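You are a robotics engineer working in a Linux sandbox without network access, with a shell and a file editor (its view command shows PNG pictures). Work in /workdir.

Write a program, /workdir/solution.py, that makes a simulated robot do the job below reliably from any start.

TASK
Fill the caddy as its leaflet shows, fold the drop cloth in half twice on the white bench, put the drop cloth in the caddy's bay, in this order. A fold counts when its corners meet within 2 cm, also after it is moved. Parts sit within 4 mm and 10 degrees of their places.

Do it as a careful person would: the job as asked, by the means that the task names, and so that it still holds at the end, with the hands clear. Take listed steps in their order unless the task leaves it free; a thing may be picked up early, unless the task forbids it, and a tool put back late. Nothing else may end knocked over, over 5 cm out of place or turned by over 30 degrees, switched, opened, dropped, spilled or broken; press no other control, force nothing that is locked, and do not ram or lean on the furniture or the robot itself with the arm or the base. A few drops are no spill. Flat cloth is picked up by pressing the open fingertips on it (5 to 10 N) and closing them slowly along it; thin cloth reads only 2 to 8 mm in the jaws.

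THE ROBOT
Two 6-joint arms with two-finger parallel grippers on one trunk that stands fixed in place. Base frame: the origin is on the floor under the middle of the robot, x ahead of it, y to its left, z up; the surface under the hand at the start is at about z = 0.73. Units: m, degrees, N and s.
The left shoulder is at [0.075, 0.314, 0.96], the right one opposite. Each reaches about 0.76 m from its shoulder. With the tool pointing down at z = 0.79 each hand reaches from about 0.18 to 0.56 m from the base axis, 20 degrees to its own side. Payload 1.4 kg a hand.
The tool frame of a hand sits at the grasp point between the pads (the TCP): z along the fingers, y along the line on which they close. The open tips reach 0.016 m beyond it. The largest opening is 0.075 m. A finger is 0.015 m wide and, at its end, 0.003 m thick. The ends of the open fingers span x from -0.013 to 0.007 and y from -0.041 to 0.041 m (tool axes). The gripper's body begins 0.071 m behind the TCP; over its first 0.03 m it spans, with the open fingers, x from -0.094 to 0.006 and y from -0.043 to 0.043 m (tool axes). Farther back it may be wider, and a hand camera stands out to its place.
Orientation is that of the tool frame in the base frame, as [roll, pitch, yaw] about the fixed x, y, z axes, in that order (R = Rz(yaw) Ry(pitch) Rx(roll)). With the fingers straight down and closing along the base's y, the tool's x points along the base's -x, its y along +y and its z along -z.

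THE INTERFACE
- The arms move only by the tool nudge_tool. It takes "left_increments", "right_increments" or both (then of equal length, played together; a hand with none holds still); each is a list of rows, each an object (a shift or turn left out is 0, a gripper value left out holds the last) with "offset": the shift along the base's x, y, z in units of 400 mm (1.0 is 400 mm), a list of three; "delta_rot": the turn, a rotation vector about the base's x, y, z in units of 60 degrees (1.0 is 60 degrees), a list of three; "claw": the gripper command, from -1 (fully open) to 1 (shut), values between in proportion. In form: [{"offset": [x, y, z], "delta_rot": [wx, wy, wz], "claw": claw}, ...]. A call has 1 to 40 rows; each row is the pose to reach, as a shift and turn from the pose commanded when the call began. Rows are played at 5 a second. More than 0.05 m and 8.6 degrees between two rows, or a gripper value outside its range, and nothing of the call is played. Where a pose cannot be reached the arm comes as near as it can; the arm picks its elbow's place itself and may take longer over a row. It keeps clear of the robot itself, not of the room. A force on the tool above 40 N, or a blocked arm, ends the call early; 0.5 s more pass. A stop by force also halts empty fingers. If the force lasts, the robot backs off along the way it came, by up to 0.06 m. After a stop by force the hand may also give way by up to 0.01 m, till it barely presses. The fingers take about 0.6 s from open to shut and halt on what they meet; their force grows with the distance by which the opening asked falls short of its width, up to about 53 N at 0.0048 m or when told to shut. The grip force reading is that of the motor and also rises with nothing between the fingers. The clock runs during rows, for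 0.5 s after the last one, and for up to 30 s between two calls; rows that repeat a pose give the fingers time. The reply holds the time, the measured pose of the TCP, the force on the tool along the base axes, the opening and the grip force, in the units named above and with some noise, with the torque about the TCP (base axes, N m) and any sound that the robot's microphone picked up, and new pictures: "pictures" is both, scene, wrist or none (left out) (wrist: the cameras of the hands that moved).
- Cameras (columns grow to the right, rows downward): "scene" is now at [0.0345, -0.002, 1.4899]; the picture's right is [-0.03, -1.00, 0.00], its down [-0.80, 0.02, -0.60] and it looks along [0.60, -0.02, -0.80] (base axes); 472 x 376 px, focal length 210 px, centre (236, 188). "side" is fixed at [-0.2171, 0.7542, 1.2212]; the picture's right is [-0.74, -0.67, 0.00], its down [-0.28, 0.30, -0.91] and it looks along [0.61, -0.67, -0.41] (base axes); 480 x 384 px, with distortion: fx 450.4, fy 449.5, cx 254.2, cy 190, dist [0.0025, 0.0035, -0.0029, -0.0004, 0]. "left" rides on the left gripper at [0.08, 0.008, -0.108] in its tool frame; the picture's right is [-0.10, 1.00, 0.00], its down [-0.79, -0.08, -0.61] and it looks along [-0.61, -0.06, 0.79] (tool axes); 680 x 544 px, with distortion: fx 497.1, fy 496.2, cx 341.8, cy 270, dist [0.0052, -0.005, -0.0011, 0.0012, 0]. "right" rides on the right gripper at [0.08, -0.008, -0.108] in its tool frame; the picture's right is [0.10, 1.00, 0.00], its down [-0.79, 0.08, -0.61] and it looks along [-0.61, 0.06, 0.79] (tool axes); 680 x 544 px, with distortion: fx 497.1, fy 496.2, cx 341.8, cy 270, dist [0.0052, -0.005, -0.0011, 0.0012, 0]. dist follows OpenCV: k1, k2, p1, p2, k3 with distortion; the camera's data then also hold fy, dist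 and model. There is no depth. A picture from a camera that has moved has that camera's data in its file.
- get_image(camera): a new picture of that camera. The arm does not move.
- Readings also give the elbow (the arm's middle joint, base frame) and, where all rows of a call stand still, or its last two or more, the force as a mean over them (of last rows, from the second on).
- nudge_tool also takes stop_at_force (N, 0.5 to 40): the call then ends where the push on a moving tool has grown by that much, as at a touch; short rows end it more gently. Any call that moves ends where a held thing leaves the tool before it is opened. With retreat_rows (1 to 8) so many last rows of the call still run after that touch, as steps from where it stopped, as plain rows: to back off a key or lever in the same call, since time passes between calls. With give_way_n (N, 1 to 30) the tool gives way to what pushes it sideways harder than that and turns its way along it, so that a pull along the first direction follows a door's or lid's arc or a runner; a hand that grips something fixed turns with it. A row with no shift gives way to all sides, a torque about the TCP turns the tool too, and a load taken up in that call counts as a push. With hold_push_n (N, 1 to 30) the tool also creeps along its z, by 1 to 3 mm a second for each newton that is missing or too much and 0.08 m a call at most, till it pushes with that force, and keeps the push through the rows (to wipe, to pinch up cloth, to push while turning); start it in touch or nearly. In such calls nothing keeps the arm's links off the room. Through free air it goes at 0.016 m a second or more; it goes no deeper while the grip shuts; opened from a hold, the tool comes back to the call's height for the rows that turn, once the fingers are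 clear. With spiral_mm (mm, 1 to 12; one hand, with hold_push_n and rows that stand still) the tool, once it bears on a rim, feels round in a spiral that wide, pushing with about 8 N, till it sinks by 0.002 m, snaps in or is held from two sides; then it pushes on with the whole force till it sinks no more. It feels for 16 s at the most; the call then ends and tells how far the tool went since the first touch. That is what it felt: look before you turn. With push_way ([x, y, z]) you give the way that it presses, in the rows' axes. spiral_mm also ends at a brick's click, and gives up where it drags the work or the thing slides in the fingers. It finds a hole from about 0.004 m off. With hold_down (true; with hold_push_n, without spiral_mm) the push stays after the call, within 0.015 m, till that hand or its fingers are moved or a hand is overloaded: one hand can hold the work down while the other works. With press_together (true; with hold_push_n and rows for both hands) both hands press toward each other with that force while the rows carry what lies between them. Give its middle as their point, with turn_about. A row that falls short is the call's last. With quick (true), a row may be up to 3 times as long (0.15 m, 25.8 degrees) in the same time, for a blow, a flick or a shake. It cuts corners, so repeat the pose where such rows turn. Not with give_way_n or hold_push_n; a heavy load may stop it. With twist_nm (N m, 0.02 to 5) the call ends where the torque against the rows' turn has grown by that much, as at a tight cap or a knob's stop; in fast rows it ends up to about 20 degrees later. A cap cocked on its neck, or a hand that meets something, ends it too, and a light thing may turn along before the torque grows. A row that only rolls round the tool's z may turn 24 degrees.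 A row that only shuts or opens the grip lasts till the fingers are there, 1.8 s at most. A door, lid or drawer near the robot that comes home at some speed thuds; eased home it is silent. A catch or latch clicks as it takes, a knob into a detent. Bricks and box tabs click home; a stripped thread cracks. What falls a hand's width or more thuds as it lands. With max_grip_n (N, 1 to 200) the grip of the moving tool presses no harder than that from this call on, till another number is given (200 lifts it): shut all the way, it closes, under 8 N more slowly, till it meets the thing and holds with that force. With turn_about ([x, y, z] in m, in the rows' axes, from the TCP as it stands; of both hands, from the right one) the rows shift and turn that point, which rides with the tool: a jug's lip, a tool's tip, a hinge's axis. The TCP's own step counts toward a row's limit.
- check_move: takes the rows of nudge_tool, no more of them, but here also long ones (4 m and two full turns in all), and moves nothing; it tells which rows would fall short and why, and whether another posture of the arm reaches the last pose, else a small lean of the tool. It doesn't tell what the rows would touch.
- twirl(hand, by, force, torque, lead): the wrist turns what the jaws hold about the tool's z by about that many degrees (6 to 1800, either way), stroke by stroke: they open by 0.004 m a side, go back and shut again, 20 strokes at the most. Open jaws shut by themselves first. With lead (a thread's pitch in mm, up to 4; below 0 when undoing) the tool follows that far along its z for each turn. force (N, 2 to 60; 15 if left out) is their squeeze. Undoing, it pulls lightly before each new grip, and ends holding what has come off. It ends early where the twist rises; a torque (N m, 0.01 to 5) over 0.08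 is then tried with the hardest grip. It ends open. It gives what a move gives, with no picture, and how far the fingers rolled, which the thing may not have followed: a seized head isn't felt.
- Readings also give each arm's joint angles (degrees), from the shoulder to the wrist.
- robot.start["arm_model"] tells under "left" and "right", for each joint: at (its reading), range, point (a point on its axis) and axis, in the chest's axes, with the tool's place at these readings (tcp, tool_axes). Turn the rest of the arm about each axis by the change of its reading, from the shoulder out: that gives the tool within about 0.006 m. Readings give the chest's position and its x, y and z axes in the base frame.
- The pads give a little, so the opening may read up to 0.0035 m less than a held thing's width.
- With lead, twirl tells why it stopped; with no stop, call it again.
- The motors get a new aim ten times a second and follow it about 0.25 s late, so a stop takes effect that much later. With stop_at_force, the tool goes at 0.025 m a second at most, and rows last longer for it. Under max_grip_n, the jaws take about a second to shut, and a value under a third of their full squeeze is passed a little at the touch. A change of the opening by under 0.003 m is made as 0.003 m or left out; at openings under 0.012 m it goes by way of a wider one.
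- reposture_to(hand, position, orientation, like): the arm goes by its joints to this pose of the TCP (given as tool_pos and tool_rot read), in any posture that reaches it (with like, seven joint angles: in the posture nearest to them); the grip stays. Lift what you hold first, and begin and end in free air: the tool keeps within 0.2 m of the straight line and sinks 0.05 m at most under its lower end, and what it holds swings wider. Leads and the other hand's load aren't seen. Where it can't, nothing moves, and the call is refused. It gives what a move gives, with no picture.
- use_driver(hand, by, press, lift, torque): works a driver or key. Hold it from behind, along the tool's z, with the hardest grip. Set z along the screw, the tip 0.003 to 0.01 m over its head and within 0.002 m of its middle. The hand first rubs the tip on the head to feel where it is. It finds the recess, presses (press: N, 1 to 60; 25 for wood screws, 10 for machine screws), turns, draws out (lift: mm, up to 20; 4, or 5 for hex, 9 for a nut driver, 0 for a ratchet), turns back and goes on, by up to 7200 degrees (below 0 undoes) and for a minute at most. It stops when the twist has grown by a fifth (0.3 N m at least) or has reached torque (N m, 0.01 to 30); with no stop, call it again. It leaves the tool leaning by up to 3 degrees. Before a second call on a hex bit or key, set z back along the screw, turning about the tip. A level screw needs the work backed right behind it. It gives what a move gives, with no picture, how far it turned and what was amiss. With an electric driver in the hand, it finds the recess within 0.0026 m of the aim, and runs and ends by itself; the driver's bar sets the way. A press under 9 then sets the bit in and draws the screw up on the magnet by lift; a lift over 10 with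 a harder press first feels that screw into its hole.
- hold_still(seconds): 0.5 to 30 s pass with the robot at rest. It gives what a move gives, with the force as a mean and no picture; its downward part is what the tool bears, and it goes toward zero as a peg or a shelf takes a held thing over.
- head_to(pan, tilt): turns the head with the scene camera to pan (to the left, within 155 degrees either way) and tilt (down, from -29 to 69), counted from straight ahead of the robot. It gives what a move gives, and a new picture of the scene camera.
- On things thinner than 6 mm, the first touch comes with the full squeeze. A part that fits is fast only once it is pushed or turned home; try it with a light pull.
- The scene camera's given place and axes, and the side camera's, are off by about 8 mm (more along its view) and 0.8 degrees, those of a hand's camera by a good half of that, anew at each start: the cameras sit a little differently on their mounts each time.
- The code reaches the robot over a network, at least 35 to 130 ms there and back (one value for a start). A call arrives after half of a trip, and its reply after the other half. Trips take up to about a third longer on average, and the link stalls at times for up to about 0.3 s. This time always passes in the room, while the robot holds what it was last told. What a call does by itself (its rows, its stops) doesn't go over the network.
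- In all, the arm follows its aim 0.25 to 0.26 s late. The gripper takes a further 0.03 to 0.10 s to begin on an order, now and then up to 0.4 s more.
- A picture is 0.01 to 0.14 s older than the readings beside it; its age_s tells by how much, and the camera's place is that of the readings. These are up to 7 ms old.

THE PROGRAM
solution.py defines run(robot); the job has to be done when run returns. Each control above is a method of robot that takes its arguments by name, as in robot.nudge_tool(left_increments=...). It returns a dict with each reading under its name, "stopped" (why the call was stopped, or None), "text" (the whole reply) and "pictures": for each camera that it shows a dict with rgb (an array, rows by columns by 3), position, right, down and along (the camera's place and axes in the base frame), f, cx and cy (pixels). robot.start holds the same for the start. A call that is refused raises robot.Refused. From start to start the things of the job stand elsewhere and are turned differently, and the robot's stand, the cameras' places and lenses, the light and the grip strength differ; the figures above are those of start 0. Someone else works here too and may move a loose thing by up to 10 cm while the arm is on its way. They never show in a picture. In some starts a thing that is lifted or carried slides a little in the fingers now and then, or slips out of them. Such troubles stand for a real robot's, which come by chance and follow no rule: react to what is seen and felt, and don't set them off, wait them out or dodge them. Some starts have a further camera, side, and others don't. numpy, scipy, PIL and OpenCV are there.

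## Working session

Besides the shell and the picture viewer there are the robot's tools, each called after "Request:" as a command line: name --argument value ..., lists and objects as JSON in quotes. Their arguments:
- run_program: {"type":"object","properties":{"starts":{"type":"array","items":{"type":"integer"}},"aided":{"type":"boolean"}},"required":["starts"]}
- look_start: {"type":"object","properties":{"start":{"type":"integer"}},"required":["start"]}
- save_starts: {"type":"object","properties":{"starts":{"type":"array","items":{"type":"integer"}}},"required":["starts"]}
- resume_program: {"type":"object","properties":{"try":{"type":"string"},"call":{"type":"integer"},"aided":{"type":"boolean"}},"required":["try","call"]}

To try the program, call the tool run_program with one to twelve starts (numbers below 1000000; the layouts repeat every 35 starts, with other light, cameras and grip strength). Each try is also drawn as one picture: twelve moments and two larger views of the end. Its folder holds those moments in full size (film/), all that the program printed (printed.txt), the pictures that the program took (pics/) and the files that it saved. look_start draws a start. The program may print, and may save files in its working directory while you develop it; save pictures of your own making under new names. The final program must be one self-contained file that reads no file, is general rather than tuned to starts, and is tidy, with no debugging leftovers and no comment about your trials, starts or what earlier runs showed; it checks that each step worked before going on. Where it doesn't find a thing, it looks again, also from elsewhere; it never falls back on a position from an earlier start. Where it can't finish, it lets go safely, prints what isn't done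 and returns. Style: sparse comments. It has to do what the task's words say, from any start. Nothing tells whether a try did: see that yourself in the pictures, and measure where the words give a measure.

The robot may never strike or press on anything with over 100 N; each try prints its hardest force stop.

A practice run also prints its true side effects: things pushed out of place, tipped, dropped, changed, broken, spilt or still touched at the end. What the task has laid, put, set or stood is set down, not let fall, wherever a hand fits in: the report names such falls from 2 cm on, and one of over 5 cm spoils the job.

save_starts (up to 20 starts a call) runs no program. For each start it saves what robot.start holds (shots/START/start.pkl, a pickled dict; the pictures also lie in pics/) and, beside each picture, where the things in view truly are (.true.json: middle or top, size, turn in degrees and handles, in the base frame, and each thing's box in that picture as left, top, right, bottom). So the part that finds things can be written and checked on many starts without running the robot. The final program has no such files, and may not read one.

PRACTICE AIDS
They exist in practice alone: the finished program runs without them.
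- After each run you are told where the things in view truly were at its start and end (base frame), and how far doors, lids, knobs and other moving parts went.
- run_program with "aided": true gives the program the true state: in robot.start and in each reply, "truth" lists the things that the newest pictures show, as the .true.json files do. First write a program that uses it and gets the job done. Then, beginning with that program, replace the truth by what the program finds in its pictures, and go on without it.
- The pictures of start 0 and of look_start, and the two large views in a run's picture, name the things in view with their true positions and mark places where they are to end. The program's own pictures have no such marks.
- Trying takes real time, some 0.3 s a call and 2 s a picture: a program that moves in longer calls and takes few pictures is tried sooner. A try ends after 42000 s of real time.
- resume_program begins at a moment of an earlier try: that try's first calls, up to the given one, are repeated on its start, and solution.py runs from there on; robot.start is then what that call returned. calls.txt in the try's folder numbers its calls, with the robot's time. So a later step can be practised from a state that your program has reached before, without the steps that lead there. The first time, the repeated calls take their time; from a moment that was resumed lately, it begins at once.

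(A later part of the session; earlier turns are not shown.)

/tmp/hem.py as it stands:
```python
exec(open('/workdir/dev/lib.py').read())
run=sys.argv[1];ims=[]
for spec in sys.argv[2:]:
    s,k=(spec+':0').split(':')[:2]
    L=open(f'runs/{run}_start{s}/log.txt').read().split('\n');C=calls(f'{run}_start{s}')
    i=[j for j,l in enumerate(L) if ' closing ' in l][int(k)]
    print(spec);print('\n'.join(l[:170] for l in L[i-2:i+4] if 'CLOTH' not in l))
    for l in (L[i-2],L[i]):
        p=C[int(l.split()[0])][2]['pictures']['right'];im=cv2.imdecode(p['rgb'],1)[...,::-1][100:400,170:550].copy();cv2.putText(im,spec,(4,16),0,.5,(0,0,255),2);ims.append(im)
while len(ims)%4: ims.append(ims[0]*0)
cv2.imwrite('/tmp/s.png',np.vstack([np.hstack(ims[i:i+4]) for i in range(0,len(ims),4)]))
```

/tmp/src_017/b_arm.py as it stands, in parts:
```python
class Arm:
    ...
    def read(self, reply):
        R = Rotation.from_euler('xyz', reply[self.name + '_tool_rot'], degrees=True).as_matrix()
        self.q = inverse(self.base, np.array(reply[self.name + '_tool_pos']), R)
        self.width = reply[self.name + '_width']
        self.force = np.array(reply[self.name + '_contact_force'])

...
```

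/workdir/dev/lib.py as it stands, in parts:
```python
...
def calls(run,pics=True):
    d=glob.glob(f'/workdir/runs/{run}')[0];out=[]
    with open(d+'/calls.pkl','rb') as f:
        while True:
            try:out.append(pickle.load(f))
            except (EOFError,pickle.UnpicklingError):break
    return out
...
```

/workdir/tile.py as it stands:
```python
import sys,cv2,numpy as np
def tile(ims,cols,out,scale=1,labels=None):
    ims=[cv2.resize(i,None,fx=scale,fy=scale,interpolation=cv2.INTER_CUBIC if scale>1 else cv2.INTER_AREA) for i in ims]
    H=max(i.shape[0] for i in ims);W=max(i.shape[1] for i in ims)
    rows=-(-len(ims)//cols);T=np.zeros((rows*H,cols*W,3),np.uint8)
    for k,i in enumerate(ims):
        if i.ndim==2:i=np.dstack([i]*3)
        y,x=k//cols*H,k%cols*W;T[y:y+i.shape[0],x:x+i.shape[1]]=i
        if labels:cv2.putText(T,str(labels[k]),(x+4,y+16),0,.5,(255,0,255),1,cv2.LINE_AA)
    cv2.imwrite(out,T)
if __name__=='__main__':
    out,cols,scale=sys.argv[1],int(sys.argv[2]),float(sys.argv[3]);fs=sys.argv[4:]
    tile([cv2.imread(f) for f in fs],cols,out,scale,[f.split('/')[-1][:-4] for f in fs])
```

View /tmp/s.png

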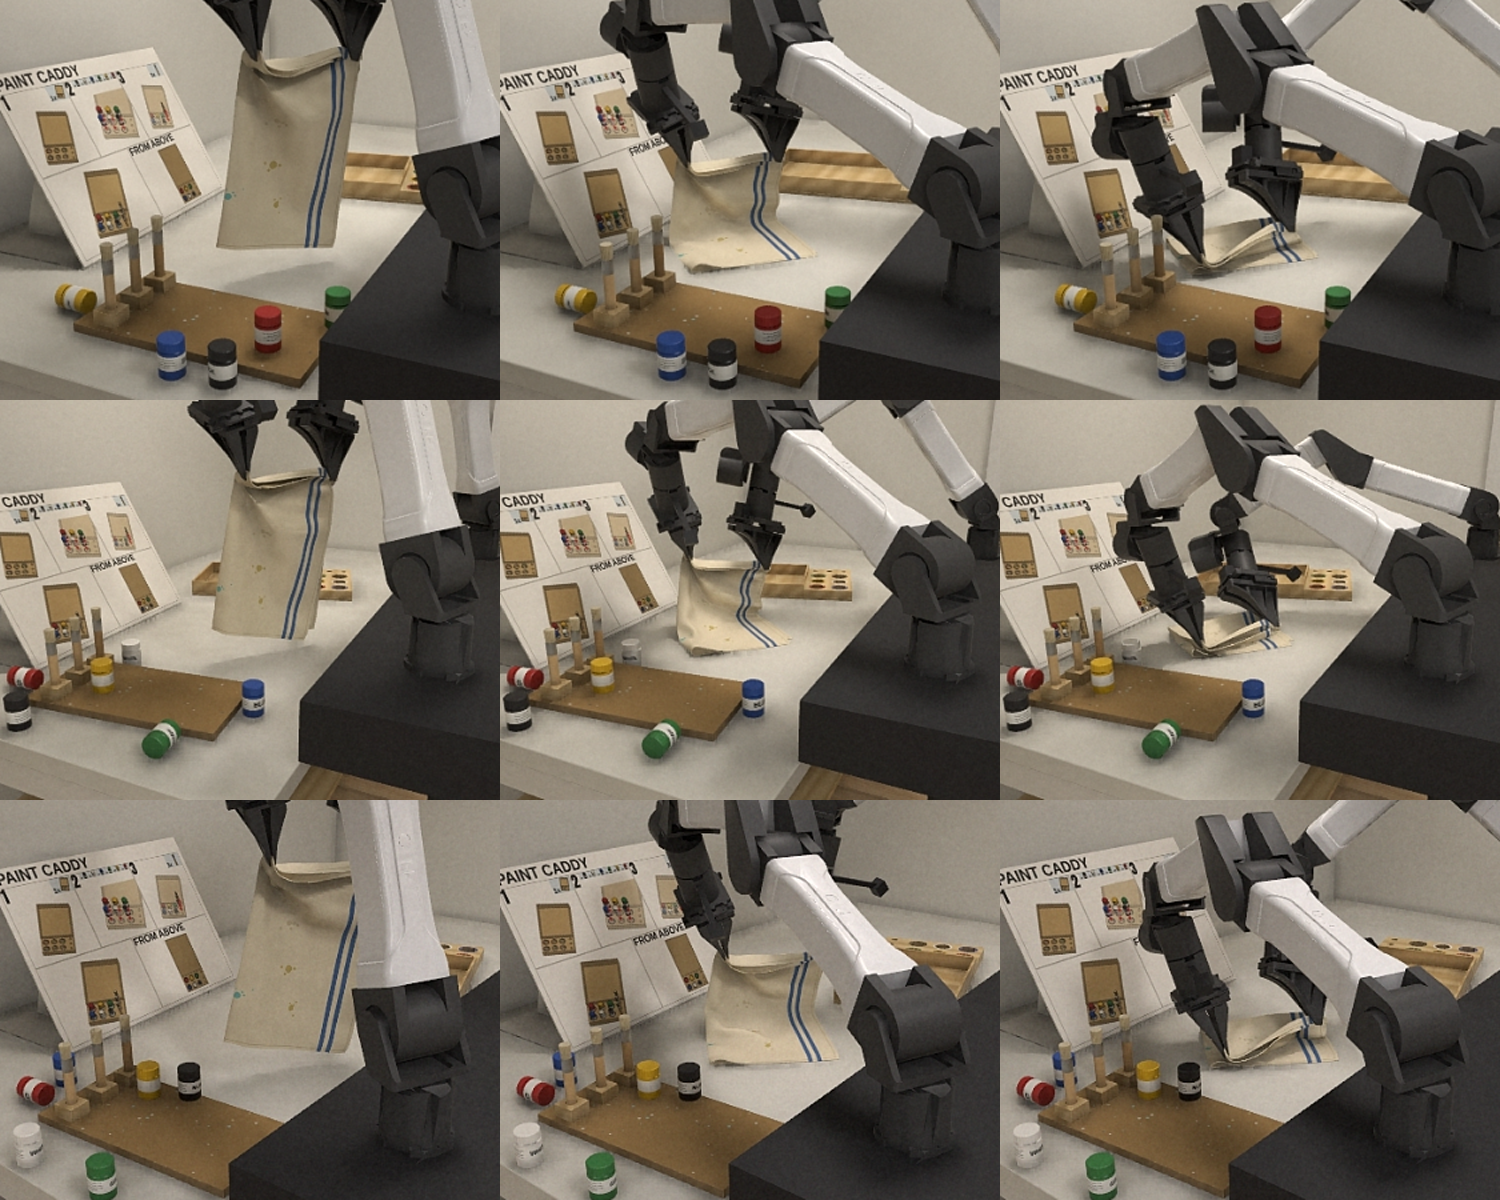

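```bash
cd /workdir && python /tmp/hem.py 021 8 2 1 15 1:1 15:1 | grep -v "over\|eased"; grep -m2 " over \| closing" runs/021_start16/log.txt | cut -c1-150; python - <<'E'
exec(open('/workdir/dev/lib.py').read())
for s in (3,16):
    for i,(n,k,r) in enumerate(calls(f'021_start{s}')[:28]):
        if 'out of reach' in r.get('text',''): print(s,i,[l[:260] for l in r['text'].split('\n') if 'reach' in l][0]); break
E
```

```text
8
29 pressed right p [0.2971 0.0775 0.7454] pitch 8.5 F [ 4.   4.4 12. ] w 0.0501 g 0.1 stop None
30 closing right p [0.2999 0.0679 0.7452] pitch 12.3 F [-1.6 -2.9 11.3] w 0.0044 g 16.0 stop None
   >> hem (0.042, 0.015, 0.003, 7) w 0.0035 [[-1,-14,0],[261,-11,0],[263,-4,-1],[-15,0,-3]]
2
27 pressed right p [0.2948 0.049  0.7456] pitch 5.8 F [ 0.3  0.  10.4] w 0.0501 g 0.1 stop None
28 closing right p [0.2961 0.0447 0.7451] pitch 10.6 F [-0.4 -0.9 10.3] w 0.0025 g 56.8 stop None
   >> hem (0.042, 0.015, 0.003, 7) w 0.0025 [[0,-11,1],[262,-22,0],[264,-17,-1],[0,-7,0]]
1
28 pressed right p [0.295  0.0416 0.7456] pitch 9.1 F [1.2 0.6 8.3] w 0.0499 g 0.0 stop None
29 closing right p [0.2963 0.0339 0.747 ] pitch 12.6 F [-1.  -2.   9.9] w 0.0077 g 27.1 stop None
   >> hem (0.042, 0.015, 0.003, 7) w 0.0067 [[-2,-12,3],[259,-13,-3],[261,-7,-4],[0,-9,1]]
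15
27 pressed right p [0.3074 0.0358 0.747 ] pitch 8.9 F [ 2.4  1.7 11.1] w 0.0502 g 0.0 stop None
28 closing right p [0.3095 0.0306 0.7466] pitch 12.4 F [-1.9 -2.1 10.7] w 0.0080 g 13.2 stop None
   >> hem (0.042, 0.015, 0.003, 7) w 0.0076 [[-5,-16,2],[260,2,-2],[262,13,-2],[-3,-11,-2]]
1:1
50 pressed right p [ 0.3551 -0.0032  0.7461] pitch 9.4 F [ 3.1  2.6 11.3] w 0.0502 g 0.0 stop None
51 closing right p [ 0.3646 -0.0087  0.7462] pitch 17.9 F [ 0.1  0.5 11.8] w 0.0045 g 55.4 stop None
   >> hem (0.042, 0.015, 0.0045, 8) w 0.0045 [[-5,-12,8],[-17,-14,-4],[-3,-10,6],[-3,-9,5]]
15:1
49 pressed right p [ 0.3477 -0.005   0.7474] pitch 9.6 F [ 2.   0.8 11.6] w 0.0494 g 0.1 stop None
50 closing right p [ 0.3564 -0.0074  0.7477] pitch 17.7 F [ 0.6  2.5 13.8] w 0.0072 g 7.9 stop None
   >> hem (0.042, 0.015, 0.0045, 8) w 0.0038 [[-5,-19,14],[-21,-18,-3],[-2,-6,-1],[-9,-17,12]]
6 over left p [0.4531 0.1188 0.7519] pitch 9.3 F [-1.   1.2  1.5] w 0.0420 g 0.0 stop None
6 over right p [ 0.4579 -0.1469  0.7525] pitch 15.1 F [-1.7 -1.4  1.9] w 0.0420 g 0.1 stop None
3 23 right hand out of reach, approached as far as the arm can: row 2 (row 2: the arm would meet the other arm; short by 0.005 m and 2.0 degrees)
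16 24 right hand out of reach, approached as far as the arm can: row 10 (row 10: the arm would meet the other arm; short by 0.006 m and 2.0 degrees)
```

View /tmp/s.png

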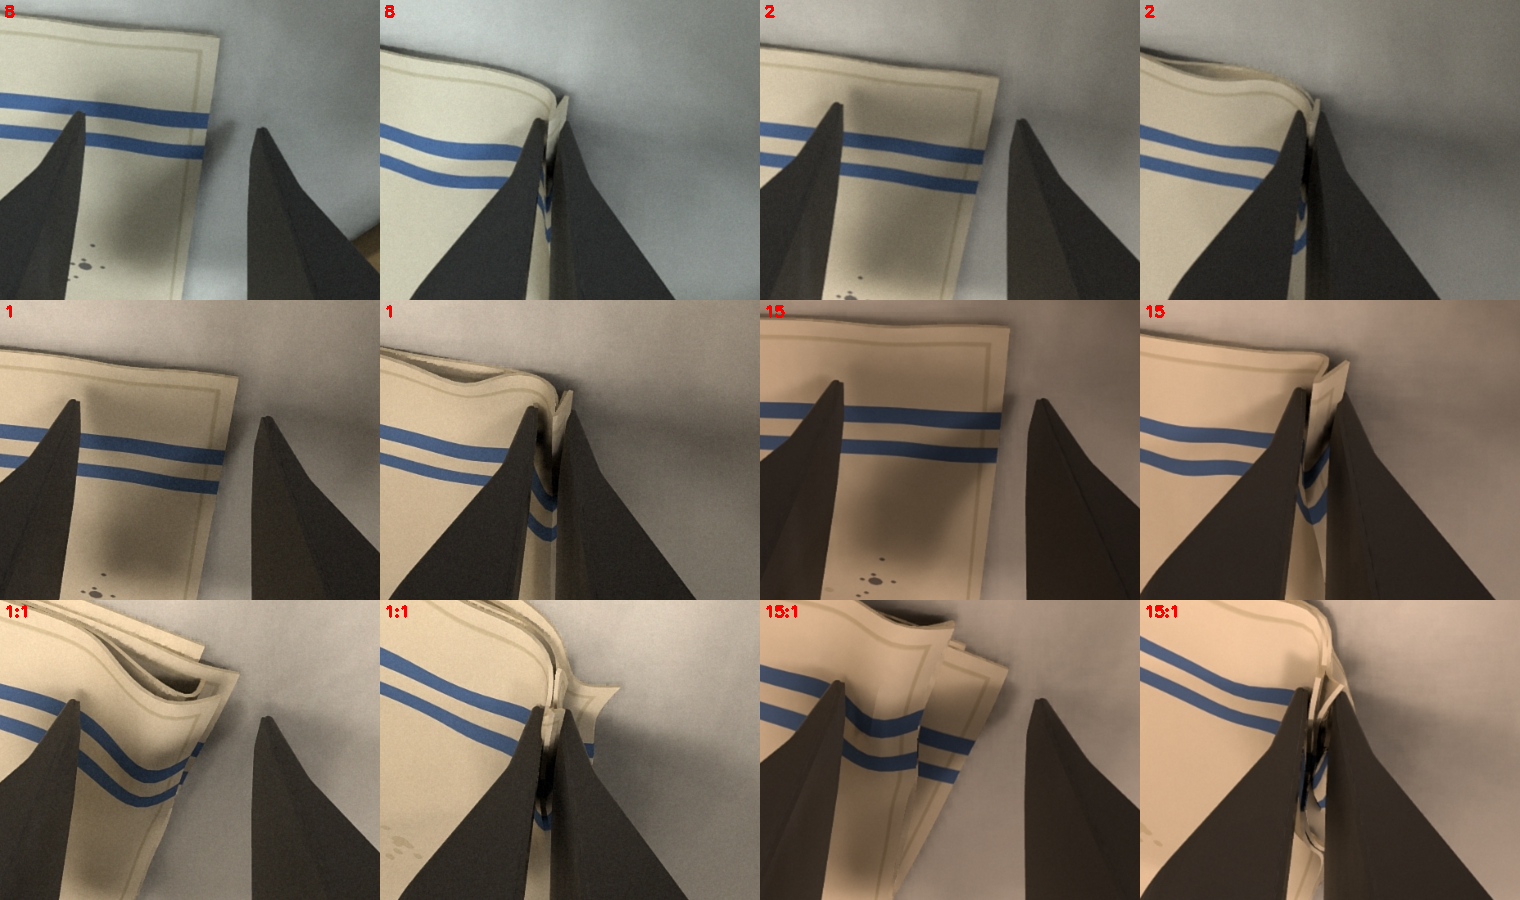

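```bash
cd /workdir
for s in $(ls runs | grep 019_); do echo "== $s"; grep -E ">>" runs/$s/log.txt | grep -v widths | cut -c6-130 | tail -7; done | head -90
```

```text
== 019_start1
 lean got [56, 53] K moved 26 len 133
 FREE 34 [[17,8,-2],[6,5,3],[-13,-8,1],[-11,-4,-2]] z 1
 fromB L45 d25 hang 39 [[-14,-12,18],[8,5,1],[1,6,-13],[4,1,-5]] z 135
 fromB L45 d25 touch 38 [[-1,-9,21],[4,7,-1],[0,5,-14],[-2,-3,-5]] z 29
 fromB L45 d25 laid 74 [[11,-36,0],[6,39,0],[1,12,0],[-19,-15,0]] z 1
 lean got [49] K moved 148 len 90
 FREE 75 [[9,-36,0],[8,39,0],[1,12,0],[-18,-15,0]] z 1
== 019_start12
 two L85 d25 laid 33 [[17,4,-2],[12,5,3],[-13,-4,1],[-15,-5,-2]] z 1
 lean got [65, 67] K moved 38 len 106
 two L58 d25 hang 34 [[13,-1,-3],[-9,6,20],[-7,-5,-7],[2,0,-11]] z 40
 two L58 d25 touch 30 [[16,1,-2],[9,5,5],[-13,-4,1],[-13,-3,-2]] z 1
 two L58 d25 laid 30 [[8,2,-3],[15,6,3],[-11,-4,2],[-13,-4,-2]] z 1
 lean got [57, 57] K moved 36 len 119
 FREE 29 [[8,2,-3],[14,6,3],[-10,-4,2],[-12,-4,-2]] z 1
== 019_start13
 two L85 d25 laid 22 [[-5,-2,4],[16,-2,-2],[-5,2,-2],[-6,2,-1]] z 1
 lean got [67, 60] K moved 49 len 91
 two L58 d25 hang 44 [[-29,-4,5],[14,-6,8],[13,-2,-9],[3,12,-2]] z 41
 two L58 d25 touch 63 [[-22,-3,1],[41,-3,0],[1,-1,0],[-19,7,0]] z 1
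 two L58 d25 laid 26 [[-6,-3,3],[19,0,-2],[-6,0,-2],[-6,2,0]] z 1
 lean got [57, 56] K moved 49 len 107
 FREE 25 [[-6,-3,3],[18,0,-2],[-6,0,-2],[-7,2,0]] z 1
== 019_start15
 lean got [58, 56] K moved 28 len 132
 FREE 41 [[16,18,-2],[6,2,4],[-12,-8,2],[-10,-13,-2]] z 1
 fromB L45 d25 hang 52 [[23,-21,19],[-10,14,1],[-5,7,-10],[-7,1,-9]] z 118
 fromB L45 d25 touch 61 [[18,-30,22],[-9,20,-1],[-4,8,-11],[-4,2,-10]] z 16
 fromB L45 d25 laid 72 [[25,-41,-7],[-7,23,4],[-5,23,1],[-13,-4,4]] z 1
 lean got [46] K moved 123 len 117
 FREE 73 [[25,-42,-7],[-7,23,3],[-5,23,0],[-13,-5,4]] z 1
== 019_start16
 scoop 157 [[21,56,-1],[12,59,3],[-60,-78,1],[26,-36,-1]] z 1
 regrip (2, 50, 0.03, 0.03, 0) w 0.0034 155 [[22,55,-2],[12,59,2],[-60,-77,1],[26,-36,-2]] z 1
 mid L58 d25 hang 56 [[16,8,5],[-9,30,9],[-17,-16,-6],[10,-21,-6]] z 1
 mid L58 d25 touch 76 [[31,18,9],[10,39,-3],[-30,-23,-2],[-11,-34,-4]] z 3
 mid L58 d25 laid 82 [[34,8,5],[11,42,-2],[-28,-16,-2],[-18,-34,-2]] z 2
 lean got [59] K moved 6 len 147
 FREE 82 [[33,8,5],[11,42,-3],[-27,-16,-1],[-18,-34,-2]] z 1
== 019_start2
 FREE 28 [[18,-5,0],[-8,5,0],[-10,1,0],[0,-2,0]] z 1
 regrip (1, 0.03) w 0.0031 28 [[18,-5,0],[-8,6,0],[-10,2,1],[0,-2,0]] z 1
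 mid L10 d25 hang 39 [[24,1,0],[-5,3,0],[-15,-3,0],[-3,-1,0]] z 1
 mid L10 d25 touch 41 [[25,-1,0],[-6,4,0],[-16,-3,0],[-4,0,0]] z 1
 mid L10 d25 laid 48 [[22,-22,0],[-14,10,0],[-13,9,0],[4,4,0]] z 1
 lean got [12] K moved 22 len 134
 FREE 47 [[21,-23,0],[-13,10,0],[-12,9,0],[5,4,0]] z 1
== 019_start3
 FREE 125 [[40,43,-1],[4,64,-1],[-25,-49,4],[-19,-59,-1]] z 1
 regrip (1, 0.02) w 0.0 121 [[41,45,-3],[5,60,2],[-26,-48,2],[-20,-58,-3]] z 1
 FREE 120 [[42,44,-1],[4,60,-1],[-25,-47,3],[-20,-57,-1]] z 1
 scoop 120 [[42,44,-1],[4,60,-1],[-26,-47,3],[-20,-57,-1]] z 1
 scoop 116 [[41,40,-1],[4,59,0],[-24,-44,2],[-20,-55,-1]] z 1
 regrip (2, 58, 0.03, 0.035, 0) w 0.0 113 [[40,41,-1],[4,56,0],[-24,-43,3],[-20,-54,-1]] z 1
 FREE 113 [[40,41,-1],[4,56,0],[-24,-43,3],[-20,-54,-1]] z 1
== 019_start5
 FREE 50 [[2,-11,5],[23,12,-2],[-27,7,-2],[2,-9,0]] z 1
 regrip (1, 0.04) w 0.003 49 [[7,-11,5],[19,10,-4],[-30,8,-4],[4,-8,2]] z 1
 mid L10 d25 hang 38 [[6,-10,13],[1,18,5],[-8,-5,-22],[1,-4,6]] z 8
 mid L10 d25 touch 46 [[0,-17,0],[10,28,0],[-4,0,-2],[-5,-10,1]] z 1
 mid L10 d25 laid 47 [[9,-16,1],[14,26,-1],[-23,-3,-1],[1,-6,0]] z 1
 lean got [10] K moved 44 len 111
 FREE 48 [[9,-15,1],[14,26,-1],[-24,-4,-1],[1,-6,0]] z 1
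== 019_start7
 FREE 19 [[8,3,-4],[8,4,1],[-8,-4,3],[-7,-3,-2]] z 1
 regrip (1, 0.03) w 0.0029 23 [[6,3,-3],[12,4,2],[-10,-4,3],[-8,-3,-1]] z 1
 mid L10 d25 hang 28 [[9,-2,-4],[-11,9,12],[-4,-4,-4],[6,-2,-4]] z 1
 mid L10 d25 touch 24 [[9,-3,-1],[-12,9,0],[-2,-4,0],[6,-2,0]] z 1
 mid L10 d25 laid 23 [[5,-4,-2],[-2,15,-1],[-5,-7,3],[3,-4,-1]] z 1
 lean got [12] K moved 40 len 115
 FREE 20 [[6,-3,-2],[-5,13,-1],[-4,-7,3],[4,-3,-1]] z 1
== 019_start8
 lean got [54, 55] K moved 34 len 121
 FREE 29 [[-2,-4,2],[20,-2,-2],[-9,2,-2],[-9,3,0]] z 1
 fromB L45 d25 hang 66 [[35,13,6],[-25,-16,11],[-20,7,-3],[10,-4,-13]] z 132
 fromB L45 d25 touch 52 [[26,10,2],[-18,-14,13],[-13,5,-4],[5,-1,-10]] z 34
 fromB L45 d25 laid 28 [[11,11,-3],[7,-15,3],[-10,5,1],[-9,-1,-2]] z 1
 lean got [47] K moved 148 len 97
 FREE 27 [[11,12,-3],[7,-15,2],[-9,4,1],[-8,-1,-2]] z 1
```

```bash
cd /workdir; ls; ls src dev; wc -l src/*.py dev/xb.py dev/x13.py dev/x12.py
```

```text
__pycache__
dev
exp
mk.sh
pics
runs
shots
solution.py
src
start0
states
tile.py
v
dev:
cal0.pkl
cal1.pkl
cal7.pkl
dc.sh
dry.py
dry2.py
dry3.py
dry_fill.py
dryc.py
fake.py
grid.py
hang.py
lagdata.py
lib.py
mkstates.py
rec.py
res.sh
sheet.py
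show_sv.py
t_cal.py
t_find.py
t_held.py
t_kin.py
t_kin2.py
t_plan.py
t_sv.py
x1.py
x10.py
x11.py
x12.py
x13.py
x2.py
x3.py
x4.py
x5.py
x6.py
x7.py
x8.py
x9.py
xb.py
y1.py
y2.py
y3.py
y4.py

src:
a_base.py
b_arm.py
c_view.py
d_marks.py
e_world.py
f_hands.py
g_parts.py
h_grasp.py
i_fill.py
p_cloth.py
   119 src/a_base.py
   241 src/b_arm.py
   193 src/c_view.py
   198 src/d_marks.py
   170 src/e_world.py
   150 src/f_hands.py
   269 src/g_parts.py
   143 src/h_grasp.py
   321 src/i_fill.py
    53 src/p_cloth.py
    91 dev/xb.py
    94 dev/x13.py
    81 dev/x12.py
  2123 total
```

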